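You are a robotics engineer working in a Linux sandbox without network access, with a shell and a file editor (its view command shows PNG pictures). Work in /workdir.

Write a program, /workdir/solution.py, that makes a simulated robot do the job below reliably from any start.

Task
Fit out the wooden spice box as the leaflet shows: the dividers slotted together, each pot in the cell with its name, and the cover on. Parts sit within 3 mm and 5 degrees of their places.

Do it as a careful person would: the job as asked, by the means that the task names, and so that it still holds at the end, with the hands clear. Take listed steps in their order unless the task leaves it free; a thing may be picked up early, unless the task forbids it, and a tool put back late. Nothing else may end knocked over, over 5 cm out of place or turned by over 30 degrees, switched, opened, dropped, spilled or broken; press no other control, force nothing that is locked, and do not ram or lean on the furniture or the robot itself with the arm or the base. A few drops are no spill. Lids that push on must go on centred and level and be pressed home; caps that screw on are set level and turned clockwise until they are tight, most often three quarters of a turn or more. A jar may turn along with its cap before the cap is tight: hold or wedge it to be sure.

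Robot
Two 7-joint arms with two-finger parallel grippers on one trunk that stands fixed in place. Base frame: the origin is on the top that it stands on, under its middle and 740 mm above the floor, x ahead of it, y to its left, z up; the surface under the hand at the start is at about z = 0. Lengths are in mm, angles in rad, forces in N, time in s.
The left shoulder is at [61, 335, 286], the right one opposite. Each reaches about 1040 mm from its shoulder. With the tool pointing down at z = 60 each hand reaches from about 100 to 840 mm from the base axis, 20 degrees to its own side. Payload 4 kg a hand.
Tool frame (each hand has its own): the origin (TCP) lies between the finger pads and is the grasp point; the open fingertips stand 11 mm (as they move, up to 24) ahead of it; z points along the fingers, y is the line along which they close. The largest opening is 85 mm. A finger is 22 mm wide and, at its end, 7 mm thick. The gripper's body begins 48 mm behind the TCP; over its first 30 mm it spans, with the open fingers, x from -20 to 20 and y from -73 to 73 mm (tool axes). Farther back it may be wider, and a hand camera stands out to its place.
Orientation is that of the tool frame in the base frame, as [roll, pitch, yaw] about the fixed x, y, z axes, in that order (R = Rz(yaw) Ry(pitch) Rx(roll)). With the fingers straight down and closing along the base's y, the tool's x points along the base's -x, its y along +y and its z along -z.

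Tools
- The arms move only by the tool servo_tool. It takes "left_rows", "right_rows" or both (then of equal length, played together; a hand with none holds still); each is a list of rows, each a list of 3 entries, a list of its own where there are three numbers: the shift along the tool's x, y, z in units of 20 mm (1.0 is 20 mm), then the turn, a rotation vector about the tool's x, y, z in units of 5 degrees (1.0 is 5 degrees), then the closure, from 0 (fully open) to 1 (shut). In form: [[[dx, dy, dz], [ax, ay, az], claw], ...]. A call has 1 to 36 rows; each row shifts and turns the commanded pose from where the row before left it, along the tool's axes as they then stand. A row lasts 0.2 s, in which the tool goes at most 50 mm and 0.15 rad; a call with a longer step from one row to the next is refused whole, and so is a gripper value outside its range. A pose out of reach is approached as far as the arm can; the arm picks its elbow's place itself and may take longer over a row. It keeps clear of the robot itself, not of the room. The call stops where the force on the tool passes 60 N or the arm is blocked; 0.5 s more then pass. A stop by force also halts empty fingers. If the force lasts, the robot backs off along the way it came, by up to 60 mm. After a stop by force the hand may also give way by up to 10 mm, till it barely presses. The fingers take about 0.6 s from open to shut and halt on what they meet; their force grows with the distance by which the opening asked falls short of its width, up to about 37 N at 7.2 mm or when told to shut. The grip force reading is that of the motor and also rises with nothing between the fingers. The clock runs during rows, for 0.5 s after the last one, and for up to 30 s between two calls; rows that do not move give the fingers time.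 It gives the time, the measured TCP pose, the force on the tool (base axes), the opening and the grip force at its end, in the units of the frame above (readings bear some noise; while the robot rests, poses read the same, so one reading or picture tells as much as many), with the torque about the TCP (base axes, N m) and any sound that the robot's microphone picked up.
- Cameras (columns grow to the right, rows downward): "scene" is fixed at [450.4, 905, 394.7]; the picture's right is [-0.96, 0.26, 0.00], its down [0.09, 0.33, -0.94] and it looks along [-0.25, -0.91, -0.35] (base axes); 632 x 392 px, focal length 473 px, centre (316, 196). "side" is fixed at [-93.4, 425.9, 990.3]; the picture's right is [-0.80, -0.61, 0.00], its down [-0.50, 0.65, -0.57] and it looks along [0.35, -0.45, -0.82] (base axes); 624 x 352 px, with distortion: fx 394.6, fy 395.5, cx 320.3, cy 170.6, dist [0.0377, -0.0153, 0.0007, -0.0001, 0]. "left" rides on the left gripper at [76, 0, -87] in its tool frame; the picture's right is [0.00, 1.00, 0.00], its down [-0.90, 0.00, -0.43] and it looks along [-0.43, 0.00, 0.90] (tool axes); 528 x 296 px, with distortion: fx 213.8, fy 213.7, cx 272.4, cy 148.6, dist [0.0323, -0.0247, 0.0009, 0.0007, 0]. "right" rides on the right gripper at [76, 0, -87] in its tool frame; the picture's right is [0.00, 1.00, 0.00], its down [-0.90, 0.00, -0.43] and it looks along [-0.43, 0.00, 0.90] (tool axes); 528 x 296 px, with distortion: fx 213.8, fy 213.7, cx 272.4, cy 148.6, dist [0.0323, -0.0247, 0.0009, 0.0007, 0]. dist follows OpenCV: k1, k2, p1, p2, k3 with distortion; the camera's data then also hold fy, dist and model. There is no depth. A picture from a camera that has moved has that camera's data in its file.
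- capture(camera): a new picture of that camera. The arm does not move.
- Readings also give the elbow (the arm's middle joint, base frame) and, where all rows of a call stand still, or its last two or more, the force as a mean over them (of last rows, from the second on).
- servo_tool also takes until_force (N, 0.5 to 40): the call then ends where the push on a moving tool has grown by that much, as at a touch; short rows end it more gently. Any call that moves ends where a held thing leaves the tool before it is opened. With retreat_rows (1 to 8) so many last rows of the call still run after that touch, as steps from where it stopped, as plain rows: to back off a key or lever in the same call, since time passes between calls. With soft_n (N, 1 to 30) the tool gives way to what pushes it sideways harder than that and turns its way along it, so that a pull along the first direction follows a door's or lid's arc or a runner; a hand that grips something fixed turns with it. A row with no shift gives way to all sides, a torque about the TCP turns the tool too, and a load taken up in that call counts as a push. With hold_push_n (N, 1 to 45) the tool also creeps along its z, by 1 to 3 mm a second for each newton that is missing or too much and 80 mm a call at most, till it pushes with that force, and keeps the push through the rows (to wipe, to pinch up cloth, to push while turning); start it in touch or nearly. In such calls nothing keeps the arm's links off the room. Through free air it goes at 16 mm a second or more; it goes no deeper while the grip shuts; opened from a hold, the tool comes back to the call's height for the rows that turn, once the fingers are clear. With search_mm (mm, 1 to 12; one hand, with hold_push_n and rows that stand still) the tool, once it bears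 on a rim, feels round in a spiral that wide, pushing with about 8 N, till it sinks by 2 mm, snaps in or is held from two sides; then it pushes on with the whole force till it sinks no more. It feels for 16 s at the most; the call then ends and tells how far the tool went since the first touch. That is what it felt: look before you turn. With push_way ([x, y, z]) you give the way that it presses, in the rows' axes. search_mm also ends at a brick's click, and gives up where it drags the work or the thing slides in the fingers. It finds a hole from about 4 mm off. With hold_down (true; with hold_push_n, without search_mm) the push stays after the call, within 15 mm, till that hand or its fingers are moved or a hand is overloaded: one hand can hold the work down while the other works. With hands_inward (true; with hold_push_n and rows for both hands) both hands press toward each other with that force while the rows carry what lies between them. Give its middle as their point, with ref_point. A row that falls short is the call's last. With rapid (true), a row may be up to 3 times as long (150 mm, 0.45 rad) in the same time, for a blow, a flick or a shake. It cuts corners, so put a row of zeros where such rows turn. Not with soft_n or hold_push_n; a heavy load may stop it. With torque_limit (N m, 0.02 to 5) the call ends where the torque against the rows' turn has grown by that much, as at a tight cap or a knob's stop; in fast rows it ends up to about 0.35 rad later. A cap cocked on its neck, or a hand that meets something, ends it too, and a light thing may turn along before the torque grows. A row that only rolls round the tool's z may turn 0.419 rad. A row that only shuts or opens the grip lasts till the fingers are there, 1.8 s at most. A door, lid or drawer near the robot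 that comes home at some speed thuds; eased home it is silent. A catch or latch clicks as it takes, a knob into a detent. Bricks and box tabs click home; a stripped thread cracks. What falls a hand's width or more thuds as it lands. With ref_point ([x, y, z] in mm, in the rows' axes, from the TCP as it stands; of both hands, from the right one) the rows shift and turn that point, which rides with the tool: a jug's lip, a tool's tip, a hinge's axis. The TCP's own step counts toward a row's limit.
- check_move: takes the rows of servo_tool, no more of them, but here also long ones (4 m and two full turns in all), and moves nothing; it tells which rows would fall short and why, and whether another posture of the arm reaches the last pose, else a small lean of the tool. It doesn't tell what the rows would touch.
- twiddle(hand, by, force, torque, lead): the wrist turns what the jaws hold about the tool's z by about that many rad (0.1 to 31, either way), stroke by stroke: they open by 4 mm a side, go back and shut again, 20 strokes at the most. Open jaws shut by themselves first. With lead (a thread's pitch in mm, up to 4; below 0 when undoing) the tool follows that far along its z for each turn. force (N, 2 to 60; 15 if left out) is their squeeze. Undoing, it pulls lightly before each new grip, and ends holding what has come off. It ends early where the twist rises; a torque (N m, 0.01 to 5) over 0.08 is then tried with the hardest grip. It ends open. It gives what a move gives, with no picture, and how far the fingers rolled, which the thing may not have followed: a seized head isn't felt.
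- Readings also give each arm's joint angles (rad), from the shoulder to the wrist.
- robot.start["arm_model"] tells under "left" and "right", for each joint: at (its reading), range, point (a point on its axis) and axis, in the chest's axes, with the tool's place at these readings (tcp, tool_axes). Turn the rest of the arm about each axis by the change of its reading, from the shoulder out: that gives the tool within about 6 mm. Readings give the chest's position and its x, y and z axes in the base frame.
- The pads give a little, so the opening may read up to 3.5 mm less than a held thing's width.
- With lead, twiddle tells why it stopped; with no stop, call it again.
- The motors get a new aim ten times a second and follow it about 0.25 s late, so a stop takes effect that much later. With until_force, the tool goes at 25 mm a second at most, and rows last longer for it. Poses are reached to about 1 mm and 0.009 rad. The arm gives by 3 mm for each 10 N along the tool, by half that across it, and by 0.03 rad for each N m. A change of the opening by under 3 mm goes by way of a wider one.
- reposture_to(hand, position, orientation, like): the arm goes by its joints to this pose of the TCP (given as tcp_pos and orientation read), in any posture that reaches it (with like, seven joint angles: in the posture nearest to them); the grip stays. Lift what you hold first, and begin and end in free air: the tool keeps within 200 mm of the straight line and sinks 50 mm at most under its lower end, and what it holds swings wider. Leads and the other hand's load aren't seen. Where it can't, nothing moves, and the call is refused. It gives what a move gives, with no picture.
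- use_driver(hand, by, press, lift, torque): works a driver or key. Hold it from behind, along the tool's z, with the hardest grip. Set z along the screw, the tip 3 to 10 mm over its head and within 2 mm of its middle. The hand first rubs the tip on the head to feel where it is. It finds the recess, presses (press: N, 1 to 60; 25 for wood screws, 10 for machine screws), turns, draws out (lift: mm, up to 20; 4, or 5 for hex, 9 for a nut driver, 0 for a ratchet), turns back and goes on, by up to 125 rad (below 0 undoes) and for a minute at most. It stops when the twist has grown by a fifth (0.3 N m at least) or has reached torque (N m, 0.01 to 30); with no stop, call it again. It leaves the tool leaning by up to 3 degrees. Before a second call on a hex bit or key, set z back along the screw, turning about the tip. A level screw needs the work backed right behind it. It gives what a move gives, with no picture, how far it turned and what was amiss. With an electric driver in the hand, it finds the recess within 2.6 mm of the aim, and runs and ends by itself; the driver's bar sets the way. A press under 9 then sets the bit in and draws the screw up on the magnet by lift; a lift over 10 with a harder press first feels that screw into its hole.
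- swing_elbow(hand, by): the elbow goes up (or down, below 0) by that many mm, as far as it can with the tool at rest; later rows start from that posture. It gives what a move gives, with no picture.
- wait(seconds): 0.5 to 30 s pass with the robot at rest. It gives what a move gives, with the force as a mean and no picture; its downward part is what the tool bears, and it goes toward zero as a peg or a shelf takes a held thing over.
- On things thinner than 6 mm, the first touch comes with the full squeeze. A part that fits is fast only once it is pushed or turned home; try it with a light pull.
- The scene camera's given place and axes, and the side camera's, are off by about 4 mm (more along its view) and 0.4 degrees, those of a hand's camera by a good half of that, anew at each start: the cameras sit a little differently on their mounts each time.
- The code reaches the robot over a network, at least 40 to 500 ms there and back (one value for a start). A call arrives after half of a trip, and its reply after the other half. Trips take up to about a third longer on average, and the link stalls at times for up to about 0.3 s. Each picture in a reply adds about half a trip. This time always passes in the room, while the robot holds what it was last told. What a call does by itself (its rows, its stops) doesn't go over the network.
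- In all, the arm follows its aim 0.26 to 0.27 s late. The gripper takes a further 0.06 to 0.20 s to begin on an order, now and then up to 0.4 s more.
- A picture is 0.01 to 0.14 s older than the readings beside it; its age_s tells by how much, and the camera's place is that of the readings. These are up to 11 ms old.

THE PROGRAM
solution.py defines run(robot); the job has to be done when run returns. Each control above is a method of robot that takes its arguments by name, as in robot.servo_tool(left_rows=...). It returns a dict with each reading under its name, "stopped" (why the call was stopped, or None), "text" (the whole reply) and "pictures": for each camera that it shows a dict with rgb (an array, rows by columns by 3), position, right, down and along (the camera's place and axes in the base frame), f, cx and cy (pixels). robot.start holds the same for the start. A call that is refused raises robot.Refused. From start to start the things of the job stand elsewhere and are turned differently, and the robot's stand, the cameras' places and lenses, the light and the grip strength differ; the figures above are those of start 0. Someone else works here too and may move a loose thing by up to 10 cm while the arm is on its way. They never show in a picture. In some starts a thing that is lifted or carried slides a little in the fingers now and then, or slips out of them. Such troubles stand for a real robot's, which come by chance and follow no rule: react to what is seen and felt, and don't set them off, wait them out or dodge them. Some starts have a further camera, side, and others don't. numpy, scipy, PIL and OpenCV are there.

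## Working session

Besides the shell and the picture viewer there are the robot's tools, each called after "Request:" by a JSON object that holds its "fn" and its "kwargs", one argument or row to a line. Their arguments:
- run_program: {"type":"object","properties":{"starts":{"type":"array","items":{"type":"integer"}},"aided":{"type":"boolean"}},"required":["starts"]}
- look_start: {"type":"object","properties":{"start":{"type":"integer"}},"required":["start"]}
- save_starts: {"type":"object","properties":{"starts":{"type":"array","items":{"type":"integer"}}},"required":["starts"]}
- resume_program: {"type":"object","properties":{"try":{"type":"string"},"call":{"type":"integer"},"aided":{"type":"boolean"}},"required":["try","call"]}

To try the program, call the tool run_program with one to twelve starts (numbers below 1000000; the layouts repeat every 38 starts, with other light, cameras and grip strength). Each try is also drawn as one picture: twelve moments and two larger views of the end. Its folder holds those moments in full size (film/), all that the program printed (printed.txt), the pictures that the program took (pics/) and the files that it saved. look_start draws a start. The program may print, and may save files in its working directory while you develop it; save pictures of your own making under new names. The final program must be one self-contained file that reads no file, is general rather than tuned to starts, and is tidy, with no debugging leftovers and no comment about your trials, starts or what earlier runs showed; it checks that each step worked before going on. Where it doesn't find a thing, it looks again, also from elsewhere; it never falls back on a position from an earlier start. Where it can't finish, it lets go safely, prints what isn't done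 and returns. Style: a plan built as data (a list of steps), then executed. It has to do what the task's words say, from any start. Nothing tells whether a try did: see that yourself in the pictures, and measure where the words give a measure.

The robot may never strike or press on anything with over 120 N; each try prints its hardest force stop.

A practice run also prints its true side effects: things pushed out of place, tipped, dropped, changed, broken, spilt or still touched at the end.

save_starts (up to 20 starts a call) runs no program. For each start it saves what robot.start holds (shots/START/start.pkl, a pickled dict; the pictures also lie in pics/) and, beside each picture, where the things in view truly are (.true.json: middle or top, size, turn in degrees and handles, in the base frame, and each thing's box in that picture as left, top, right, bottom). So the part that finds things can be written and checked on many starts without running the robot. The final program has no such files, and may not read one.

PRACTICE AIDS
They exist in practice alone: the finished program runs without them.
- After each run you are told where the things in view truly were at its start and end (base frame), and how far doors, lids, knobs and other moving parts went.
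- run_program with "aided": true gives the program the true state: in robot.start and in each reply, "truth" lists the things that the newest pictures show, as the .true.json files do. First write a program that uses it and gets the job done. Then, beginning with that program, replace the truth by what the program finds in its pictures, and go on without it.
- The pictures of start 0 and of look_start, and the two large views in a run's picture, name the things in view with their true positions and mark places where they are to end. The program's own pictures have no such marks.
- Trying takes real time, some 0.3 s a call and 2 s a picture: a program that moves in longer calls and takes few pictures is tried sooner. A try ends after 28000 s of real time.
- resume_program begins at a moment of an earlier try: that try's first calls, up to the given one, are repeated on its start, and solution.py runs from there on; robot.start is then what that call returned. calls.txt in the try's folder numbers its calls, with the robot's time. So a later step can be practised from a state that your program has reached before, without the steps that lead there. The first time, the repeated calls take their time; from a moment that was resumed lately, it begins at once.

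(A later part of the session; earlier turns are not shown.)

Request:
{"fn": "run_program", "kwargs": {
  "starts": [76,77,78,79,81,83,85,86,87,90,91,93]
}}

```text
start 76: the program ran to its end; ended at 553 s after 315 calls; force stops 0; side effects: none; picture: runs/031_start76/film.png
truly, at the start (base frame, mm): wooden spice box middle [356.0, -93.0, 19.0], turned 177.0 degrees; long divider middle [383.0, 364.0, 25.0], turned -95.0 degrees; short divider middle [335.0, 368.0, 25.0], turned -95.0 degrees; short divider middle [431.0, 359.0, 25.0], turned -95.0 degrees; turmeric pot middle [498.0, -460.0, 24.0], turned -11.0 degrees; chilli pot middle [362.0, -517.0, 24.0], turned 122.0 degrees; cardamom pot middle [329.0, -241.0, 36.0], turned 99.0 degrees; salt pot middle [493.0, -296.0, 24.0], turned 56.0 degrees; mustard pot middle [227.0, -357.0, 24.0], turned 93.0 degrees; cumin pot middle [215.0, -269.0, 24.0], turned -129.0 degrees; glazed cover middle [239.0, 137.0, 38.0], turned 98.0 degrees; spice box leaflet middle [592.0, -8.0, 133.0], turned -88.0 degrees; jar board middle [365.0, -350.0, 6.0], turned -90.0 degrees; divider board middle [373.0, 244.0, 11.0], turned -95.0 degrees
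truly, at the end (base frame, mm): wooden spice box middle [357.0, -93.0, 19.0], turned 177.0 degrees; long divider middle [357.0, -93.0, 21.0], turned 177.0 degrees; short divider middle [325.0, -91.0, 21.0], turned 87.0 degrees; short divider middle [389.0, -94.0, 21.0], turned 87.0 degrees; turmeric pot middle [419.0, -128.0, 32.0], turned 177.0 degrees; chilli pot middle [355.0, -125.0, 32.0], turned 177.0 degrees; cardamom pot middle [291.0, -122.0, 32.0], turned 177.0 degrees; salt pot middle [422.0, -65.0, 32.0], turned 177.0 degrees; mustard pot middle [359.0, -61.0, 32.0], turned 177.0 degrees; cumin pot middle [294.0, -57.0, 32.0], turned 177.0 degrees; glazed cover middle [357.0, -93.0, 61.0], turned 177.0 degrees
Done: install the long divider
Done: install the left divider
Done: install the right divider
Done: install the turmeric
Done: install the chilli
Done: install the cardamom
Done: install the salt
Done: install the mustard
Done: install the cumin
Done: look over the turmeric
Done: look over the chilli
Done: look over the cardamom
Done: look over the salt
Done: look over the mustard
Done: look over the cumin
Done: install the cover
clock 552 calls 315 cpu 64

start 77: the program ran to its end; ended at 500 s after 301 calls; force stops 0; side effects: none; picture: runs/031_start77/film.png
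truly, at the start (base frame, mm): wooden spice box middle [307.0, -130.0, 19.0], turned -142.0 degrees; long divider middle [415.0, 350.0, 25.0], turned -90.0 degrees; short divider middle [367.0, 350.0, 25.0], turned -90.0 degrees; short divider middle [463.0, 350.0, 25.0], turned -90.0 degrees; turmeric pot middle [548.0, -483.0, 24.0], turned -106.0 degrees; chilli pot middle [255.0, -313.0, 24.0], turned 96.0 degrees; cardamom pot middle [268.0, -392.0, 24.0], turned 79.0 degrees; salt pot middle [364.0, -549.0, 30.0], turned -74.0 degrees; mustard pot middle [286.0, -521.0, 24.0], turned -165.0 degrees; cumin pot middle [479.0, -320.0, 36.0], turned -156.0 degrees; glazed cover middle [261.0, 149.0, 37.0], turned -32.0 degrees; jar board middle [415.0, -400.0, 6.0], turned -90.0 degrees; spice box leaflet middle [651.0, -120.0, 133.0], turned -89.0 degrees; divider board middle [415.0, 230.0, 11.0], turned -90.0 degrees
truly, at the end (base frame, mm): wooden spice box middle [307.0, -130.0, 19.0], turned -142.0 degrees; long divider middle [307.0, -130.0, 21.0], turned 38.0 degrees; short divider middle [282.0, -150.0, 21.0], turned -52.0 degrees; short divider middle [333.0, -111.0, 21.0], turned -52.0 degrees; turmeric pot middle [377.0, -116.0, 32.0], turned -142.0 degrees; chilli pot middle [326.0, -156.0, 32.0], turned -142.0 degrees; cardamom pot middle [277.0, -194.0, 32.0], turned -142.0 degrees; salt pot middle [337.0, -65.0, 32.0], turned -143.0 degrees; mustard pot middle [287.0, -105.0, 32.0], turned -143.0 degrees; cumin pot middle [236.0, -145.0, 32.0], turned -142.0 degrees; glazed cover middle [307.0, -130.0, 61.0], turned 38.0 degrees; jar board middle [415.0, -400.0, 6.0], turned -90.0 degrees
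Done: install the long divider
Done: install the left divider
Done: install the right divider
Done: install the turmeric
Done: install the chilli
Done: install the cardamom
Done: install the salt
the mustard has moved
Done: install the mustard
Done: install the cumin
Done: look over the turmeric
Done: look over the chilli
Done: look over the cardamom
Done: look over the salt
Done: look over the mustard
Done: look over the cumin
Done: install the cover
clock 500 calls 301 cpu 59

start 78: the program ran to its end; ended at 525 s after 325 calls; force stops 0; side effects: none; picture: runs/031_start78/film.png
truly, at the start (base frame, mm): wooden spice box middle [335.0, -130.0, 19.0], turned -90.0 degrees; long divider middle [421.0, 348.0, 25.0], turned -89.0 degrees; short divider middle [373.0, 347.0, 25.0], turned -89.0 degrees; short divider middle [469.0, 349.0, 25.0], turned -89.0 degrees; turmeric pot middle [490.0, -409.0, 36.0], turned -96.0 degrees; chilli pot middle [373.0, -552.0, 24.0], turned 74.0 degrees; cardamom pot middle [478.0, -328.0, 36.0], turned -145.0 degrees; salt pot middle [281.0, -334.0, 24.0], turned -12.0 degrees; mustard pot middle [509.0, -549.0, 24.0], turned 2.0 degrees; cumin pot middle [372.0, -344.0, 36.0], turned 31.0 degrees; glazed cover middle [263.0, 116.0, 37.0], turned -162.0 degrees; spice box leaflet middle [638.0, -19.0, 133.0], turned -89.0 degrees; jar board middle [415.0, -400.0, 6.0], turned -90.0 degrees; divider board middle [423.0, 228.0, 11.0], turned -89.0 degrees
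truly, at the end (base frame, mm): wooden spice box middle [335.0, -130.0, 19.0], turned -90.0 degrees; long divider middle [335.0, -130.0, 21.0], turned -90.0 degrees; short divider middle [335.0, -162.0, 21.0], turned 0.0 degrees; short divider middle [336.0, -98.0, 21.0], turned 0.0 degrees; turmeric pot middle [367.0, -66.0, 32.0], turned -90.0 degrees; chilli pot middle [367.0, -130.0, 32.0], turned -90.0 degrees; cardamom pot middle [367.0, -194.0, 32.0], turned -90.0 degrees; salt pot middle [303.0, -66.0, 32.0], turned -90.0 degrees; mustard pot middle [304.0, -130.0, 32.0], turned -90.0 degrees; cumin pot middle [303.0, -194.0, 32.0], turned -89.0 degrees; glazed cover middle [336.0, -130.0, 61.0], turned 90.0 degrees; jar board middle [415.0, -400.0, 6.0], turned -90.0 degrees
Done: install the long divider
the left divider is not between the fingers
Done: install the left divider
Done: install the right divider
Done: install the turmeric
Done: install the chilli
Done: install the cardamom
Done: install the salt
Done: install the mustard
the cumin has moved
Done: install the cumin
Done: look over the turmeric
Done: look over the chilli
Done: look over the cardamom
Done: look over the salt
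Done: look over the mustard
Done: look over the cumin
Done: install the cover
clock 525 calls 325 cpu 69

start 79: the program ran to its end; ended at 588 s after 327 calls; force stops 0; side effects: none; picture: runs/031_start79/film.png
truly, at the start (base frame, mm): wooden spice box middle [300.0, -86.0, 19.0], turned 178.0 degrees; long divider middle [315.0, 350.0, 25.0], turned -90.0 degrees; short divider middle [267.0, 350.0, 25.0], turned -90.0 degrees; short divider middle [363.0, 350.0, 25.0], turned -90.0 degrees; turmeric pot middle [457.0, -423.0, 24.0], turned 59.0 degrees; chilli pot middle [172.0, -232.0, 24.0], turned 108.0 degrees; cardamom pot middle [286.0, -324.0, 36.0], turned 36.0 degrees; salt pot middle [242.0, -454.0, 36.0], turned -24.0 degrees; mustard pot middle [263.0, -580.0, 24.0], turned 133.0 degrees; cumin pot middle [359.0, -210.0, 24.0], turned -148.0 degrees; glazed cover middle [184.0, 121.0, 38.0], turned 11.0 degrees; spice box leaflet middle [533.0, -57.0, 133.0], turned -92.0 degrees; jar board middle [315.0, -400.0, 6.0], turned -90.0 degrees; divider board middle [315.0, 230.0, 11.0], turned -90.0 degrees
truly, at the end (base frame, mm): wooden spice box middle [300.0, -86.0, 19.0], turned 178.0 degrees; long divider middle [301.0, -86.0, 21.0], turned 178.0 degrees; short divider middle [268.0, -85.0, 21.0], turned -92.0 degrees; short divider middle [332.0, -87.0, 21.0], turned -92.0 degrees; turmeric pot middle [363.0, -120.0, 32.0], turned 177.0 degrees; chilli pot middle [300.0, -118.0, 32.0], turned 177.0 degrees; cardamom pot middle [235.0, -114.0, 32.0], turned 178.0 degrees; salt pot middle [367.0, -57.0, 32.0], turned 177.0 degrees; mustard pot middle [301.0, -55.0, 32.0], turned 177.0 degrees; cumin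 pot middle [237.0, -51.0, 32.0], turned 178.0 degrees; glazed cover middle [300.0, -85.0, 61.0], turned -2.0 degrees; jar board middle [315.0, -400.0, 6.0], turned -90.0 degrees
Done: install the long divider
Done: install the left divider
the right divider is not between the fingers
the right divider has moved
Done: install the right divider
Done: install the turmeric
Done: install the chilli
Done: install the cardamom
Done: install the salt
Done: install the mustard
Done: install the cumin
Done: look over the turmeric
Done: look over the chilli
Done: look over the cardamom
Done: look over the salt
Done: look over the mustard
Done: look over the cumin
Done: install the cover
clock 588 calls 327 cpu 68

start 81: the program ran to its end; ended at 488 s after 320 calls; force stops 0; side effects: none; picture: runs/031_start81/film.png
truly, at the start (base frame, mm): wooden spice box middle [335.0, -130.0, 19.0], turned -90.0 degrees; long divider middle [415.0, 346.0, 25.0], turned -88.0 degrees; short divider middle [368.0, 345.0, 25.0], turned -88.0 degrees; short divider middle [463.0, 348.0, 25.0], turned -88.0 degrees; turmeric pot middle [430.0, -512.0, 36.0], turned 17.0 degrees; chilli pot middle [273.0, -355.0, 24.0], turned 100.0 degrees; cardamom pot middle [480.0, -414.0, 36.0], turned -166.0 degrees; salt pot middle [452.0, -85.0, 24.0], turned -109.0 degrees; mustard pot middle [352.0, -495.0, 36.0], turned 105.0 degrees; cumin pot middle [479.0, -318.0, 36.0], turned -54.0 degrees; glazed cover middle [273.0, 91.0, 37.0], turned 179.0 degrees; spice box leaflet middle [632.0, -21.0, 133.0], turned -87.0 degrees; jar board middle [419.0, -405.0, 6.0], turned -91.0 degrees; divider board middle [420.0, 226.0, 11.0], turned -88.0 degrees
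truly, at the end (base frame, mm): wooden spice box middle [335.0, -130.0, 19.0], turned -90.0 degrees; long divider middle [335.0, -130.0, 21.0], turned -90.0 degrees; short divider middle [335.0, -162.0, 21.0], turned 0.0 degrees; short divider middle [335.0, -98.0, 21.0], turned -180.0 degrees; turmeric pot middle [369.0, -66.0, 32.0], turned -91.0 degrees; chilli pot middle [368.0, -131.0, 32.0], turned -90.0 degrees; cardamom pot middle [367.0, -193.0, 32.0], turned -89.0 degrees; salt pot middle [302.0, -66.0, 32.0], turned -91.0 degrees; mustard pot middle [302.0, -129.0, 32.0], turned -91.0 degrees; cumin pot middle [302.0, -194.0, 32.0], turned -89.0 degrees; glazed cover middle [335.0, -130.0, 61.0], turned 90.0 degrees; jar board middle [419.0, -405.0, 6.0], turned -91.0 degrees
Done: install the long divider
Done: install the left divider
Done: install the right divider
Done: install the turmeric
Done: install the chilli
Done: install the cardamom
Done: install the salt
Done: install the mustard
Done: install the cumin
Done: look over the turmeric
Done: look over the chilli
Done: look over the cardamom
Done: look over the salt
Done: look over the mustard
Done: look over the cumin
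Done: install the cover
clock 488 calls 320 cpu 65

start 83: the program ran to its end; ended at 772 s after 382 calls; force stops 0; side effects: none; picture: runs/031_start83/film.png
truly, at the start (base frame, mm): wooden spice box middle [386.0, -131.0, 19.0], turned 153.0 degrees; long divider middle [415.0, 350.0, 25.0], turned -90.0 degrees; short divider middle [367.0, 350.0, 25.0], turned -90.0 degrees; short divider middle [463.0, 350.0, 25.0], turned -90.0 degrees; turmeric pot middle [468.0, -306.0, 36.0], turned -143.0 degrees; chilli pot middle [558.0, -342.0, 24.0], turned -123.0 degrees; cardamom pot middle [289.0, -346.0, 24.0], turned 105.0 degrees; salt pot middle [371.0, -515.0, 36.0], turned 132.0 degrees; mustard pot middle [496.0, -570.0, 24.0], turned -174.0 degrees; cumin pot middle [418.0, -382.0, 36.0], turned -179.0 degrees; glazed cover middle [285.0, 98.0, 38.0], turned 0.0 degrees; spice box leaflet middle [645.0, -53.0, 133.0], turned -90.0 degrees; jar board middle [415.0, -400.0, 6.0], turned -90.0 degrees; divider board middle [415.0, 230.0, 11.0], turned -90.0 degrees
truly, at the end (base frame, mm): wooden spice box middle [386.0, -131.0, 19.0], turned 154.0 degrees; long divider middle [386.0, -131.0, 21.0], turned 154.0 degrees; short divider middle [357.0, -116.0, 21.0], turned -116.0 degrees; short divider middle [415.0, -146.0, 21.0], turned -116.0 degrees; turmeric pot middle [429.0, -188.0, 32.0], turned 154.0 degrees; chilli pot middle [371.0, -159.0, 32.0], turned 153.0 degrees; cardamom pot middle [315.0, -130.0, 32.0], turned 154.0 degrees; salt pot middle [457.0, -129.0, 32.0], turned 152.0 degrees; mustard pot middle [399.0, -103.0, 32.0], turned 154.0 degrees; cumin pot middle [344.0, -72.0, 32.0], turned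 154.0 degrees; glazed cover middle [386.0, -130.0, 61.0], turned -26.0 degrees; jar board middle [415.0, -400.0, 6.0], turned -90.0 degrees
the last pot is not in sight
Done: install the long divider
Done: install the left divider
Done: install the right divider
the turmeric is not between the fingers
Done: install the turmeric
Done: install the chilli
Done: install the cardamom
Done: install the salt
Done: install the mustard
Done: install the cumin
Done: look over the turmeric
Done: look over the chilli
Done: look over the cardamom
Done: look over the salt
Done: look over the mustard
Done: look over the cumin
Done: install the cover
clock 771 calls 382 cpu 95

start 85: the program ran to its end; ended at 523 s after 320 calls; force stops 0; side effects: none; picture: runs/031_start85/film.png
truly, at the start (base frame, mm): wooden spice box middle [296.0, -119.0, 19.0], turned -180.0 degrees; long divider middle [370.0, 360.0, 25.0], turned -94.0 degrees; short divider middle [323.0, 364.0, 25.0], turned -94.0 degrees; short divider middle [418.0, 357.0, 25.0], turned -94.0 degrees; turmeric pot middle [325.0, -241.0, 36.0], turned -1.0 degrees; chilli pot middle [501.0, -409.0, 24.0], turned -89.0 degrees; cardamom pot middle [512.0, -332.0, 24.0], turned -41.0 degrees; salt pot middle [412.0, -286.0, 36.0], turned 174.0 degrees; mustard pot middle [329.0, -517.0, 24.0], turned 62.0 degrees; cumin pot middle [212.0, -370.0, 24.0], turned 156.0 degrees; glazed cover middle [298.0, 149.0, 42.0], turned -89.0 degrees; spice box leaflet middle [583.0, -46.0, 133.0], turned -92.0 degrees; jar board middle [365.0, -350.0, 6.0], turned -90.0 degrees; divider board middle [361.0, 241.0, 11.0], turned -94.0 degrees
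truly, at the end (base frame, mm): wooden spice box middle [296.0, -119.0, 19.0], turned -180.0 degrees; long divider middle [296.0, -119.0, 21.0], turned -180.0 degrees; short divider middle [264.0, -119.0, 21.0], turned 91.0 degrees; short divider middle [327.0, -119.0, 21.0], turned 91.0 degrees; turmeric pot middle [360.0, -152.0, 32.0], turned -179.0 degrees; chilli pot middle [295.0, -151.0, 32.0], turned -180.0 degrees; cardamom pot middle [232.0, -151.0, 32.0], turned -180.0 degrees; salt pot middle [359.0, -86.0, 32.0], turned -179.0 degrees; mustard pot middle [296.0, -87.0, 32.0], turned -179.0 degrees; cumin pot middle [232.0, -88.0, 32.0], turned -180.0 degrees; glazed cover middle [295.0, -119.0, 61.0], turned 0.0 degrees
Done: install the long divider
Done: install the left divider
Done: install the right divider
Done: install the turmeric
Done: install the chilli
Done: install the cardamom
Done: install the salt
Done: install the mustard
Done: install the cumin
Done: look over the turmeric
Done: look over the chilli
Done: look over the cardamom
Done: look over the salt
Done: look over the mustard
Done: look over the cumin
Done: install the cover
clock 523 calls 320 cpu 63

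start 86: the program ran to its end; ended at 507 s after 302 calls; force stops 0; side effects: none; picture: runs/031_start86/film.png
truly, at the start (base frame, mm): wooden spice box middle [326.0, -93.0, 19.0], turned -18.0 degrees; long divider middle [365.0, 400.0, 25.0], turned -90.0 degrees; short divider middle [317.0, 400.0, 25.0], turned -90.0 degrees; short divider middle [413.0, 400.0, 25.0], turned -90.0 degrees; turmeric pot middle [230.0, -313.0, 24.0], turned 124.0 degrees; chilli pot middle [222.0, -399.0, 24.0], turned -18.0 degrees; cardamom pot middle [496.0, -316.0, 24.0], turned 88.0 degrees; salt pot middle [402.0, -262.0, 36.0], turned -106.0 degrees; mustard pot middle [375.0, -516.0, 24.0], turned -95.0 degrees; cumin pot middle [494.0, -392.0, 24.0], turned 98.0 degrees; glazed cover middle [212.0, 191.0, 36.0], turned 102.0 degrees; spice box leaflet middle [577.0, -3.0, 133.0], turned -91.0 degrees; jar board middle [365.0, -350.0, 6.0], turned -90.0 degrees; divider board middle [365.0, 280.0, 11.0], turned -90.0 degrees
truly, at the end (base frame, mm): wooden spice box middle [326.0, -93.0, 19.0], turned -18.0 degrees; long divider middle [326.0, -93.0, 21.0], turned 162.0 degrees; short divider middle [356.0, -104.0, 21.0], turned 72.0 degrees; short divider middle [296.0, -83.0, 21.0], turned -108.0 degrees; turmeric pot middle [275.0, -43.0, 32.0], turned -18.0 degrees; chilli pot middle [337.0, -63.0, 32.0], turned -17.0 degrees; cardamom pot middle [398.0, -83.0, 32.0], turned -18.0 degrees; salt pot middle [256.0, -103.0, 32.0], turned -18.0 degrees; mustard pot middle [317.0, -124.0, 32.0], turned -17.0 degrees; cumin pot middle [378.0, -143.0, 32.0], turned -19.0 degrees; glazed cover middle [326.0, -93.0, 61.0], turned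 162.0 degrees
Done: install the long divider
Done: install the left divider
Done: install the right divider
Done: install the turmeric
Done: install the chilli
Done: install the cardamom
Done: install the salt
Done: install the mustard
Done: install the cumin
Done: look over the turmeric
Done: look over the chilli
Done: look over the cardamom
Done: look over the salt
Done: look over the mustard
Done: look over the cumin
Done: install the cover
clock 507 calls 302 cpu 62

start 87: the program ran to its end; ended at 552 s after 306 calls; force stops 0; side effects: none; picture: runs/031_start87/film.png
truly, at the start (base frame, mm): wooden spice box middle [373.0, -121.0, 19.0], turned -7.0 degrees; long divider middle [415.0, 342.0, 25.0], turned -93.0 degrees; short divider middle [367.0, 344.0, 25.0], turned -93.0 degrees; short divider middle [463.0, 339.0, 25.0], turned -93.0 degrees; turmeric pot middle [407.0, -580.0, 24.0], turned -135.0 degrees; chilli pot middle [286.0, -385.0, 24.0], turned 8.0 degrees; cardamom pot middle [501.0, -504.0, 36.0], turned -80.0 degrees; salt pot middle [281.0, -489.0, 24.0], turned 11.0 degrees; mustard pot middle [470.0, -428.0, 36.0], turned 65.0 degrees; cumin pot middle [237.0, -296.0, 24.0], turned -16.0 degrees; glazed cover middle [305.0, 108.0, 39.0], turned 70.0 degrees; jar board middle [431.0, -394.0, 6.0], turned -90.0 degrees; spice box leaflet middle [645.0, -67.0, 133.0], turned -89.0 degrees; divider board middle [409.0, 222.0, 11.0], turned -93.0 degrees
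truly, at the end (base frame, mm): wooden spice box middle [373.0, -121.0, 19.0], turned -7.0 degrees; long divider middle [373.0, -121.0, 21.0], turned 173.0 degrees; short divider middle [405.0, -125.0, 21.0], turned 82.0 degrees; short divider middle [341.0, -117.0, 21.0], turned -98.0 degrees; turmeric pot middle [314.0, -80.0, 32.0], turned -8.0 degrees; chilli pot middle [378.0, -90.0, 32.0], turned -7.0 degrees; cardamom pot middle [441.0, -96.0, 32.0], turned -7.0 degrees; salt pot middle [305.0, -143.0, 32.0], turned -8.0 degrees; mustard pot middle [369.0, -153.0, 32.0], turned -7.0 degrees; cumin pot middle [432.0, -161.0, 32.0], turned -8.0 degrees; glazed cover middle [372.0, -122.0, 61.0], turned -7.0 degrees
Done: install the long divider
Done: install the left divider
Done: install the right divider
Done: install the turmeric
Done: install the chilli
Done: install the cardamom
Done: install the salt
Done: install the mustard
Done: install the cumin
Done: look over the turmeric
Done: look over the chilli
Done: look over the cardamom
Done: look over the salt
Done: look over the mustard
Done: look over the cumin
Done: install the cover
clock 552 calls 306 cpu 63

start 90: the program ran to its end; ended at 606 s after 362 calls; force stops 0; side effects: none; picture: runs/031_start90/film.png
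truly, at the start (base frame, mm): wooden spice box middle [312.0, -123.0, 19.0], turned -172.0 degrees; long divider middle [378.0, 398.0, 25.0], turned -92.0 degrees; short divider middle [330.0, 400.0, 25.0], turned -92.0 degrees; short divider middle [426.0, 397.0, 25.0], turned -92.0 degrees; turmeric pot middle [386.0, -397.0, 36.0], turned -154.0 degrees; chilli pot middle [482.0, -393.0, 24.0], turned 178.0 degrees; cardamom pot middle [293.0, -469.0, 36.0], turned 131.0 degrees; salt pot middle [250.0, -338.0, 24.0], turned -1.0 degrees; mustard pot middle [427.0, -498.0, 30.0], turned 129.0 degrees; cumin pot middle [204.0, 9.0, 24.0], turned -167.0 degrees; glazed cover middle [223.0, 166.0, 37.0], turned 7.0 degrees; spice box leaflet middle [587.0, -45.0, 133.0], turned -90.0 degrees; jar board middle [365.0, -350.0, 6.0], turned -90.0 degrees; divider board middle [375.0, 278.0, 11.0], turned -92.0 degrees
truly, at the end (base frame, mm): wooden spice box middle [312.0, -123.0, 19.0], turned -172.0 degrees; long divider middle [312.0, -123.0, 21.0], turned -172.0 degrees; short divider middle [281.0, -128.0, 21.0], turned -82.0 degrees; short divider middle [344.0, -119.0, 21.0], turned -82.0 degrees; turmeric pot middle [379.0, -146.0, 32.0], turned -172.0 degrees; chilli pot middle [316.0, -155.0, 32.0], turned -172.0 degrees; cardamom pot middle [254.0, -164.0, 32.0], turned -173.0 degrees; salt pot middle [370.0, -83.0, 32.0], turned -172.0 degrees; mustard pot middle [308.0, -91.0, 32.0], turned -173.0 degrees; cumin pot middle [246.0, -99.0, 32.0], turned -171.0 degrees; glazed cover middle [312.0, -123.0, 61.0], turned 8.0 degrees
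Done: install the long divider
the left divider is not between the fingers
Done: install the left divider
the right divider is not between the fingers
Done: install the right divider
Done: install the turmeric
Done: install the chilli
Done: install the cardamom
Done: install the salt
Done: install the mustard
Done: install the cumin
Done: look over the turmeric
Done: look over the chilli
Done: look over the cardamom
Done: look over the salt
Done: look over the mustard
Done: look over the cumin
Done: install the cover
clock 606 calls 362 cpu 71

start 91: the program ran to its end; ended at 527 s after 295 calls; force stops 0; side effects: none; picture: runs/031_start91/film.png
truly, at the start (base frame, mm): wooden spice box middle [367.0, -138.0, 19.0], turned 19.0 degrees; long divider middle [401.0, 338.0, 25.0], turned -87.0 degrees; short divider middle [353.0, 336.0, 25.0], turned -87.0 degrees; short divider middle [449.0, 340.0, 25.0], turned -87.0 degrees; turmeric pot middle [254.0, -308.0, 24.0], turned 68.0 degrees; chilli pot middle [522.0, -395.0, 30.0], turned -167.0 degrees; cardamom pot middle [277.0, -386.0, 24.0], turned -81.0 degrees; salt pot middle [280.0, -491.0, 24.0], turned 40.0 degrees; mustard pot middle [402.0, -380.0, 36.0], turned -62.0 degrees; cumin pot middle [553.0, -474.0, 24.0], turned -23.0 degrees; glazed cover middle [365.0, 121.0, 42.0], turned 91.0 degrees; spice box leaflet middle [616.0, -44.0, 133.0], turned -91.0 degrees; jar board middle [415.0, -400.0, 6.0], turned -90.0 degrees; divider board middle [407.0, 218.0, 11.0], turned -87.0 degrees
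truly, at the end (base frame, mm): wooden spice box middle [367.0, -138.0, 19.0], turned 19.0 degrees; long divider middle [367.0, -138.0, 21.0], turned 20.0 degrees; short divider middle [398.0, -127.0, 21.0], turned 109.0 degrees; short divider middle [336.0, -149.0, 21.0], turned 109.0 degrees; turmeric pot middle [297.0, -130.0, 32.0], turned 20.0 degrees; chilli pot middle [357.0, -108.0, 32.0], turned 19.0 degrees; cardamom pot middle [417.0, -87.0, 32.0], turned 20.0 degrees; salt pot middle [316.0, -190.0, 32.0], turned 19.0 degrees; mustard pot middle [378.0, -168.0, 32.0], turned 19.0 degrees; cumin pot middle [437.0, -146.0, 32.0], turned 19.0 degrees; glazed cover middle [367.0, -138.0, 61.0], turned -161.0 degrees; jar board middle [415.0, -400.0, 6.0], turned -90.0 degrees
Done: install the long divider
Done: install the left divider
Done: install the right divider
Done: install the turmeric
Done: install the chilli
Done: install the cardamom
Done: install the salt
Done: install the mustard
Done: install the cumin
Done: look over the turmeric
Done: look over the chilli
Done: look over the cardamom
Done: look over the salt
Done: look over the mustard
Done: look over the cumin
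Done: install the cover
clock 527 calls 295 cpu 62

start 93: the program ran to its end; ended at 547 s after 335 calls; force stops 0; side effects: none; picture: runs/031_start93/film.png
truly, at the start (base frame, mm): wooden spice box middle [245.0, -134.0, 19.0], turned 49.0 degrees; long divider middle [415.0, 350.0, 25.0], turned -90.0 degrees; short divider middle [367.0, 350.0, 25.0], turned -90.0 degrees; short divider middle [463.0, 350.0, 25.0], turned -90.0 degrees; turmeric pot middle [535.0, -345.0, 24.0], turned 117.0 degrees; chilli pot middle [308.0, -365.0, 30.0], turned -3.0 degrees; cardamom pot middle [282.0, -466.0, 24.0], turned -38.0 degrees; salt pot middle [409.0, -572.0, 24.0], turned -113.0 degrees; mustard pot middle [438.0, -285.0, 36.0], turned 137.0 degrees; cumin pot middle [494.0, -198.0, 24.0], turned 168.0 degrees; glazed cover middle [253.0, 131.0, 37.0], turned -164.0 degrees; spice box leaflet middle [635.0, -80.0, 133.0], turned -90.0 degrees; jar board middle [415.0, -400.0, 6.0], turned -90.0 degrees; divider board middle [415.0, 230.0, 11.0], turned -90.0 degrees
truly, at the end (base frame, mm): wooden spice box middle [245.0, -134.0, 19.0], turned 49.0 degrees; long divider middle [245.0, -134.0, 21.0], turned 49.0 degrees; short divider middle [266.0, -110.0, 21.0], turned -41.0 degrees; short divider middle [224.0, -158.0, 21.0], turned -41.0 degrees; turmeric pot middle [180.0, -161.0, 32.0], turned 49.0 degrees; chilli pot middle [221.0, -113.0, 32.0], turned 50.0 degrees; cardamom pot middle [264.0, -65.0, 32.0], turned 49.0 degrees; salt pot middle [227.0, -204.0, 32.0], turned 49.0 degrees; mustard pot middle [270.0, -156.0, 32.0], turned 49.0 degrees; cumin pot middle [310.0, -107.0, 32.0], turned 49.0 degrees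; glazed cover middle [245.0, -135.0, 61.0], turned -131.0 degrees; jar board middle [415.0, -400.0, 6.0], turned -90.0 degrees
Done: install the long divider
Done: install the left divider
Done: install the right divider
Done: install the turmeric
Done: install the chilli
Done: install the cardamom
Done: install the salt
the mustard has moved
Done: install the mustard
Done: install the cumin
Done: look over the turmeric
Done: look over the chilli
Done: look over the cardamom
Done: look over the salt
Done: look over the mustard
Done: look over the cumin
Done: install the cover
clock 547 calls 335 cpu 69
```

```bash
cd /workdir; ls runs/031_start83; cat runs/031_start83/printed.txt | head -30; ls tools
```

```text
calls.txt
film
film.png
pics
printed.txt
rec.pkl
solution.py
trace.txt
the last pot is not in sight
Done: install the long divider
Done: install the left divider
Done: install the right divider
the turmeric is not between the fingers
Done: install the turmeric
Done: install the chilli
Done: install the cardamom
Done: install the salt
Done: install the mustard
Done: install the cumin
Done: look over the turmeric
Done: look over the chilli
Done: look over the cardamom
Done: look over the salt
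Done: look over the mustard
Done: look over the cumin
Done: install the cover
clock 771 calls 382 cpu 95
acc.py
at.sh
bx.py
bx2.py
c1.py
c2.py
dbg1.py
dl.py
dry.py
dry2.py
dry3.py
dryall.sh
dryv.sh
dv.py
e2.py
e3.py
e40.py
e_tmp.py
ed.py
ev.sh
f1.py
f2.py
f3.py
f4.py
f5.py
f6.py
g1.py
g2.py
g3.py
g4.py
g5.py
g6.py
g7.py
g8.py
h1.py
id1.py
kin0.py
l1.py
l2.py
l3.py
l4.py
l5.py
lib.py
m1.py
m2.py
m3.py
m4.py
m5.py
mk.py
p1.py
p2.py
p27.py
p28.py
p29.py
p30.py
p31.py
p32.py
p33.py
p34.py
p35.py
p36.py
pl.py
pv.py
q.py
rl.py
s1.py
s2.py
sheet.py
sk.py
sk2.py
sm.sh
smoke.py
t1.py
tab.py
tab.txt
tab2.py
tn.py
tr.sh
truth.py
v0.py
w1.py
xlib.py
```

View /workdir/runs/031_start83/film.png

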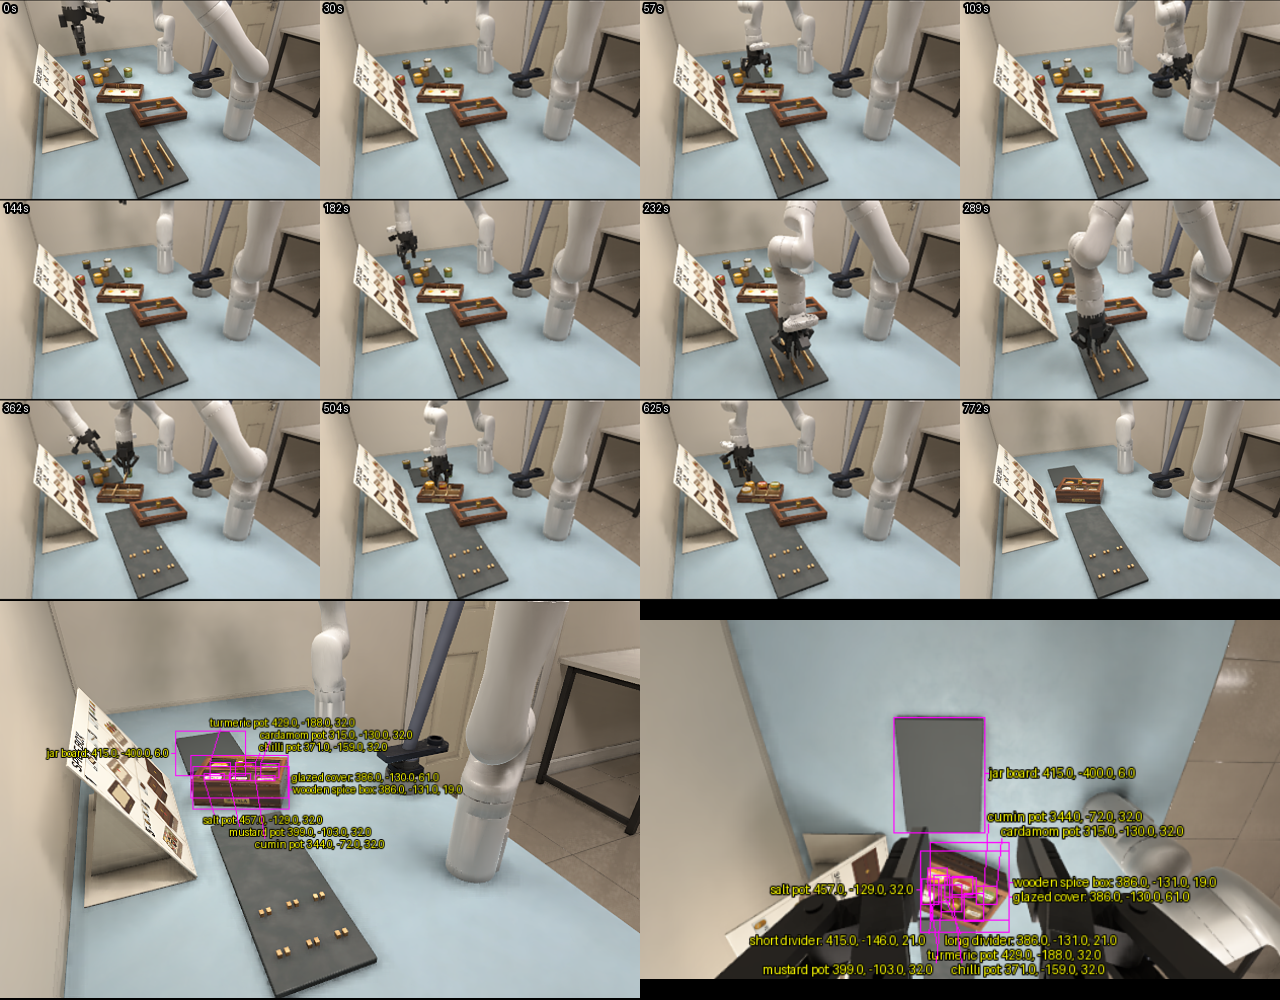

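```bash
cd /workdir; cat tools/acc.py | head -40; cat tools/sm.sh tools/ev.sh; grep -n "last pot" -B60 runs/031_start83/trace.txt | cut -c1-150 | grep -v "^[0-9]*-#[0-9]* [0-9]*s look_at>go" | head -70
```

```text
from rl import *
import sys
for name in sys.argv[1:]:
    R=Run(name); print('==',name)
    for n in R.pics:
        sn=R.snap(n); who=sn['who']
        held=sn['held']; T=R.truth(n)
        if not T: continue
        A=R.after(n)
        tb=[t for t in T if t['name']=='wooden spice box']
        if not tb or 'box' not in A: continue
        tb=tb[0]; B=A['box'].pose
        if held in CELLS and who[-1] in('line_up','set_in'): nm=held; last=nm
        elif 'sits' in who and 'last' in dir() and last: nm=last
        else:
            if who[-1]=='pick_up': last=None
            continue
        t=[t for t in T if t['name']==nm+' pot']
        if not t: continue
        t=t[0]; Bt=flat(*tb['centre'][:2],0,yaw_of(B))
        tr=carry(inverse(Bt),t['centre'])-[*CELLS[nm],0]
        P=A[nm].pose
        if held: 
            sn2=R.snap(min(m for m in R.pics if m>n)); 
            if sn2['held']: P=R.view(n).tool@sn2['grip']
            else: P=R.view(n).tool@sn2['grip']
        es=carry(inverse(B),carry(P,[0,0,POT_HEIGHT/2]))-[*CELLS[nm],0]
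        print(n,who[-1][:7],nm[:4],'true',tr.round(1),'est-true',(es-tr).round(1),'tilt %d/%.1f'%(t['tilt'],tilt_of(P)/DEG),'yaw %d/%.1f'%(wrap((t['yaw']-tb['yaw'])*DEG)/DEG,wrap(yaw_of(P)-yaw_of(B))/DEG))
# sm.sh RUN FROM_PATTERN [LINES] : summary of the decisions
cd /workdir; grep -E "plan |>>>|search |hand_over [dT]|drag>step|straddle|take>|set_aside>step|line_up (h|[0-9])|lower [TF]|check_hold g" runs/$1/trace.txt | sed -E 's/ J \[[^]]*\]//; s/  +/ /g; s/\([0-9.]+s\)//; s/STOP.*/STOP/; s/ F \[[^]]*\]//' | sed -n "/$2/,\$p" | head -${3:-60} | cut -c1-${W:-130}
# ev.sh RUN PATTERN BEFORE AFTER : trace lines round the first matches
cd /workdir; grep -m${5:-1} -B$3 -A$4 "$2" runs/$1/trace.txt | sed -E 's/ J \[[^]]*\]//; s/  +/ /g; s/ F \[[^]]*\]//; s/\([0-9.]+s\)//; s/; the commanded.*//' | cut -c1-${W:-135}
5-#5 18s go>travel>go l[3] [299.6  98.7 430.5] F [0.1 0.9 0.2] gap 85.1 J [ 0.6  0.1 -0.1  1.4  0.   1.7  0.8]  
6-#6 18s PIC left try_step>survey>look_out
7-#7 20s go>travel>go l[5] [300.8 171.4 439.4] F [ 0.7  0.4 -0.2] gap 85.1 J [ 0.7  0.1 -0.2  1.4  0.3  1.9  0.8]  
8-#8 20s PIC left try_step>survey>look_out
9-#9 24s park>travel>go l[14] [440.1 -47.5 700.5] F [-0.3  0.9 -0.2] gap 85.1 J [ 0.6 -0.  -0.2  1.1 -0.   1.   0. ]  
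10-#10 27s go>travel>go r[9] [ 350.  -221.7  426.6] F [-0.9  0.6 -0.1] gap 85.3 J [-0.   0.  -0.4  1.5  0.   1.7 -1.9]  
11-#11 27s PIC right try_step>survey>look_out
12-#12 30s travel>go>straighten r[0] [ 350.  -222.2  426.6] F [-0.2  0.2  0.5] gap 85.3 J [-0.   0.  -0.4  1.5  0.   1.7 -1.9]  
13-#13 32s go>travel>go r[10] [ 352.4 -539.9  432. ] F [ 0.5 -0.6  0.1] gap 85.3 J [-0.3 -0.  -0.1  1.6  0.5  1.5 -1.4]  
14-#14 32s PIC right try_step>survey>look_out
15-#15 35s go>travel>go r[6] [ 348.3 -522.9  428.4] F [-0.3 -0.3  0.2] gap 85.3 J [-0.5  0.1  0.2  1.4 -0.   1.7 -1. ]  
16-#16 35s PIC right try_step>survey>look_out
17-#17 43s go>travel>go r[14] [ 371.9 -123.2  134.3] F [-0.1  0.3  0.6] gap 85.3 J [ 0.3  0.4 -0.4  2.   0.2  0.8 -1.5]  
18-#18 43s PIC right calibrate>calibrate>look_at
19-    refine box 0.93 [ 386.5 -132.6    0.   153.2    0.2] (0.1s)
20-    refine box 0.93 [ 386.5 -132.6    0.   153.2    0.2] (0.1s)
21-    locate box [ 386.5 -132.6    0.   153.2    0.2] (0.2s)
22-#19 48s go>travel>go r[12] [445.  -84.2 130.4] F [-0.2 -0.2 -0.5] gap 85.3 J [ 0.1  0.7 -0.7  1.7  0.5  1.  -0.3]  
23-#20 48s PIC right calibrate>calibrate>look_at
24-    refine box 0.90 [ 387.8 -130.2    0.   153.1    0.4] (0.1s)
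25-    refine box 0.90 [ 387.8 -130.2    0.1  153.1    0.4] (0.1s)
26-    locate box [ 387.8 -130.2    0.   153.1    0.4] (0.2s)
27-#21 50s go>travel>go r[5] [ 367.9 -145.5   70.9] F [0.7 0.2 0.3] gap 85.3 J [ 0.1  0.6 -0.6  2.1  0.6  0.6 -0.5]  
28-#22 50s PIC right calibrate>calibrate>look_at
29-    refine box 0.88 [ 388.2 -130.5    0.1  153.3    0.2] (0.1s)
30-    refine box 0.89 [ 388.2 -130.5    0.1  153.3    0.2] (0.1s)
31-    locate box [ 388.2 -130.5    0.1  153.3    0.2] (0.2s)
32-#23 54s go>travel>go r[11] [ 391.6 -153.9  112.2] F [-0.4 -0.4  0.2] gap 85.3 J [-0.2  0.7 -1.   2.   0.8  0.9  0.5]  
33-#24 57s go>travel>go r[0] [ 391.6 -153.9  112.2] F [-0.1  0.3 -0.4] gap 85.3 J [ 0.2  0.5 -0.4  2.   0.3  0.7  1. ]  
34-#25 57s PIC right calibrate>calibrate>look_at
35-    refine box 0.93 [ 387.1 -129.2   -0.   153.3    0.3] (0.1s)
36-    refine box 0.93 [ 387.1 -129.2   -0.   153.3    0.3] (0.1s)
37-    locate box [ 387.1 -129.2   -0.   153.3    0.3] (0.2s)
38-    calibrated right [-1.6  1.8  0.8  0.1  0.2 -0.2]
39-#26 64s go>travel>go r[25] [ 503.2 -605.6  141.2] F [ 0.1 -0.4  0.5] gap 85.3 J [-0.3  0.7  0.5  1.5 -0.3  1.1 -0.6]  
40-#27 64s PIC right take_stock>take_stock_of_pots>look_at
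41-#28 68s go>travel>go r[9] [ 502.5 -325.9  143.5] F [-0.1 -0.2  0.1] gap 85.3 J [ 0.2  0.5  0.3  1.8 -0.2  0.9 -0.5]  
42-#29 68s PIC right take_stock>take_stock_of_pots>look_at
43-#30 71s go>travel>go r[5] [ 582.  -364.8  143. ] F [-0.1 -0.3 -0.7] gap 85.3 J [ 0.1  0.7  0.3  1.5 -0.2  1.  -0.5]  
44-#31 71s PIC right take_stock>take_stock_of_pots>look_at
45-#32 76s go>travel>go r[9] [ 312.9 -372.2  145.3] F [ 0.3 -0.2 -0.3] gap 85.3 J [ 0.1  0.1  0.3  2.3 -0.1  0.7 -0.4]  
46-#33 76s PIC right take_stock>take_stock_of_pots>look_at
47-#34 79s go>travel>go r[6] [ 447.3 -405.8  141.7] F [-0.1  0.  -0.7] gap 85.3 J [ 0.   0.4  0.3  1.9 -0.2  0.8 -0.3]  
48-#35 79s PIC right take_stock>take_stock_of_pots>look_at
49-#36 86s go>travel>go r[21] [-13.9 170.6 121.8] F [ 0.8  0.  -0.6] gap 85.3 J [ 1.5  0.6 -0.1  1.7 -0.4  0.7 -1.6]  
50-#37 86s PIC right take_stock>take_stock_of_pots>look_at
51-#38 93s go>travel>go r[23] [-72.3 193.3 150.5] F [-1.  -0.4  0.1] gap 85.3 J [ 1.2  0.7 -0.7  1.7  0.3  0.6  0.5]  
52-#39 93s PIC right take_stock_of_pots>look_again>look_at
53-#40 96s go>travel>go r[5] [-72.3 133.3 148. ] F [-0.8 -0.7 -0.3] gap 85.3 J [ 1.1  0.7 -0.9  1.8  0.3  0.7  0.8]  
54-#41 96s PIC right take_stock>take_stock_of_pots>look_at
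55-#42 103s go>travel>go r[23] [ -5.6 137.2 122.6] F [ 0.9  0.8 -0.4] gap 85.3 J [ 1.4  0.6 -0.1  1.7 -0.4  0.9 -1.3]  
56-#43 103s PIC right take_stock_of_pots>look_again>look_at
57-#44 107s go>travel>go r[7] [-24.2 185.7 126.5] F [ 1.3  0.3 -0.2] gap 85.3 J [ 1.6  0.6  0.1  1.8 -0.5  0.6 -1.8]  
58-#45 107s PIC right take_stock>take_stock_of_pots>look_at
59-#46 115s go>travel>go r[29] [-74.  229.4 144. ] F [-0.6 -0.1 -0.5] gap 85.3 J [ 1.4  0.7 -0.5  1.6  0.1  0.7  0.6]  
60-#47 115s PIC right take_stock_of_pots>look_again>look_at
61-#48 118s go>travel>go r[5] [-73.9 254.8 150.7] F [-0.1  0.1  0.1] gap 85.3 J [ 1.5  0.7 -0.3  1.6  0.1  0.6  0.3]  
62-#49 118s PIC right take_stock>take_stock_of_pots>look_at
63-#50 128s go>travel>go r[29] [-24.7 213.2 124.8] F [-0.4 -0.3 -0.4] gap 85.3 J [ 1.7  0.6  0.2  1.7 -0.6  0.7 -1.8]  
64-#51 128s PIC right take_stock_of_pots>look_again>look_at
65:>>> the last pot is not in sight
```

```bash
cd /workdir/tools; cat rl.py; cat p28.py; sed -n 65,110p ../runs/031_start83/trace.txt | sed -E 's/ J \[[^]]*\]//; s/  +/ /g; s/ F \[[^]]*\]//' | grep -v PIC | cut -c1-120
```

```text
"""helpers for recorded runs"""
from lib import *
import glob,os
class Run:
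    def __init__(s,name):
        s.dir=glob.glob(f'/workdir/runs/{name}')[0]; s.calls=[]
        with open(s.dir+'/rec.pkl','rb') as f:
            while True:
                try: s.calls.append(pickle.load(f))
                except (EOFError,pickle.UnpicklingError): break
        s.start=s.calls[0][2]; s.eyes={'left':Eye(),'right':Eye()}; s.views={}; s.last={}
        last={'left':s.start,'right':s.start}
        for n,(name,k,r,snap) in enumerate(s.calls):
            if name=='capture':
                side=k['camera']; rd=last[side]; P=shift(*rd[side+'_tcp_pos']); P[:3,:3]=Rotation.from_euler('xyz',rd[side+'_orientation']).as_matrix()
                s.last[n]=(side,P,rd[side+'_finger_gap'])
            elif n and not isinstance(r,str):
                last[k.get('hand') or ('left' if 'left_rows' in k else 'right')]=r
        s.pics=sorted(s.last)
    def view(s,n):
        for m in s.pics:
            if m<=n and m not in s.views:
                side,P,gap=s.last[m]; pic=s.calls[m][2]['pictures'][side]
                v=View(pic,s.eyes[side],P,gap); v.raw=pic['rgb']; v.side=side; v.n=m; s.views[m]=v
        v=s.views[n]; v.eye.correction=s.calls[n][3]['corr'][v.side]; return v
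    def snap(s,n): return s.calls[n][3]
    def things(s,n): return {k:Thing(kind,P@shift(z=-12.8*(kind in DIVIDER_HALF and os.path.basename(s.dir)<'020'))) for k,(kind,P) in s.calls[n][3]['things'].items()}
    def after(s,n): return s.things(min([m for m in s.pics if m>n] or [n]))
    def truth(s,n):
        t=s.calls[n][2].get('truth',[]); return t.get('things',[]) if isinstance(t,dict) else t
def mosaic(ims,cols=2,path='/workdir/tmp/o.png'):
    ims=[cv2.resize(i,None,fx=min(1,500/max(i.shape[:2])),fy=min(1,500/max(i.shape[:2])),interpolation=cv2.INTER_AREA) if os.environ.get("FIT") else i for i in ims]
    h=max(i.shape[0] for i in ims); w=max(i.shape[1] for i in ims)
    ims=[np.pad(i,[[0,h-i.shape[0]],[0,w-i.shape[1]],[0,0]]) for i in ims]
    while len(ims)%cols: ims.append(ims[0]*0)
    cv2.imwrite(path,np.vstack([np.hstack(ims[i:i+cols]) for i in range(0,len(ims),cols)]))
from rl import *
import types,time,sys
def job(run,n):
    R=Run(run); J=Job(types.SimpleNamespace(start=R.start)); J.things=R.after(n); J.placed=R.snap(n)['placed']
    ns=[m for m in R.pics if R.snap(m)['who'][-1]=='look_out'][:5]; V=[R.view(m) for m in ns]
    keep=J.things; J.things={}; J.take_stock_of_pots=lambda *a:None; J.take_stock(V); J.things=keep
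    for a in J.arms.values(): a.eye.calibrated=True; a.reading=R.calls[n-1][2]
    return J
if __name__=='__main__':
  for run,n,name in (('024_start5',95,'left divider'),('024_start24',254,'salt')):
    J=job(run,n); st=[s for s in PLAN if s.name==name][0]
    for k in (0,2,4):
        J.failed=[np.eye(4)*1e3]*k; t=time.time(); c=J.plan(st); T=J.things[name].pose@c.grip
        print(name,c.arm.side,c.handling,T[:3,3],T[:3,2],T[:3,1],'room',c.arm.room(T[None],J.obstacles(c.arm,name),hand_balls(c.handling.opening)),'goal',c.goal[:3,3],'%.1fs'%(time.time()-t))
>>> the last pot is not in sight
#52 136s go>travel>go r[26] [ 448.3 -540.1 376.9] gap 85.3 
#54 139s travel>go>straighten r[0] [ 448.3 -540.5 377.3] gap 85.3 
#55 144s go>travel>go r[21] [ 229.8 -578. 378.6] gap 85.3 
#57 146s travel>go>straighten r[0] [ 230.2 -577.9 378.8] gap 85.3 
#58 152s go>travel>go r[25] [ 279.3 -102.1 378.5] gap 85.3 
#60 156s travel>go>straighten r[0] [ 279.3 -101.5 378.1] gap 85.3 
#61 160s park>travel>go r[14] [ 351.8 -524.1 430. ] gap 85.3 
#62 163s go>travel>go l[14] [296.1 331.3 399.8] gap 85.1 
#64 173s park>travel>go l[14] [441.4 -44.2 699.1] gap 85.1 
#65 175s travel>go>straighten r[0] [ 351.8 -523.9 429.8] gap 85.3 
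#66 178s go>travel>go r[10] [ 502.6 -606.3 140.9] gap 85.3 
#68 182s go>travel>go r[9] [ 495.3 -325.8 145.8] gap 85.3 
#70 186s go>travel>go r[10] [ 503.1 -291.8 142.3] gap 85.3 
#72 190s go>travel>go r[5] [ 593.1 -343.4 141.7] gap 85.3 
#74 194s go>travel>go r[8] [ 324. -349.9 142.9] gap 85.3 
#76 197s go>travel>go r[5] [ 449.9 -379.8 142.7] gap 85.3 
#78 201s go>travel>go r[6] [ 402.9 -525.2 144. ] gap 85.3 
 survey 
 leaflet [554. -52. 0. -91.5 30. ]
 cover [286. 96. 7. 0. 0.]
 box [ 386. -128. 0. 156. 0.]
 long divider [418. 352. 24.8 90. 0. ]
 left divider [466. 352. 24.8 96. 0. ]
 right divider [366. 344. 24.8 96. 0. ]
 turmeric [ 468.5 -305.5 12. -143. 0. ]
 chilli [ 558.4 -341.4 -0. -123. 0. ]
 cardamom [ 289.1 -345.4 -0. 106. 0. ]
 salt [ 371.1 -514.7 12. 132.4 0. ]
 mustard [ 496.4 -569.7 -0.1 -173.5 0. ]
 cumin [ 418.6 -381.9 12. -180. 0. ] (35.9s)
 plan long divider left open 15 least 0 tool [418. 370. 45.2] lean 0 (0.0s)
#80 209s park>travel>go r[11] [ 350.8 -524.4 432.1] gap 85.3 
#81 213s go>travel>go l[16] [ 399.9 -120. 130.1] gap 85.1 
```

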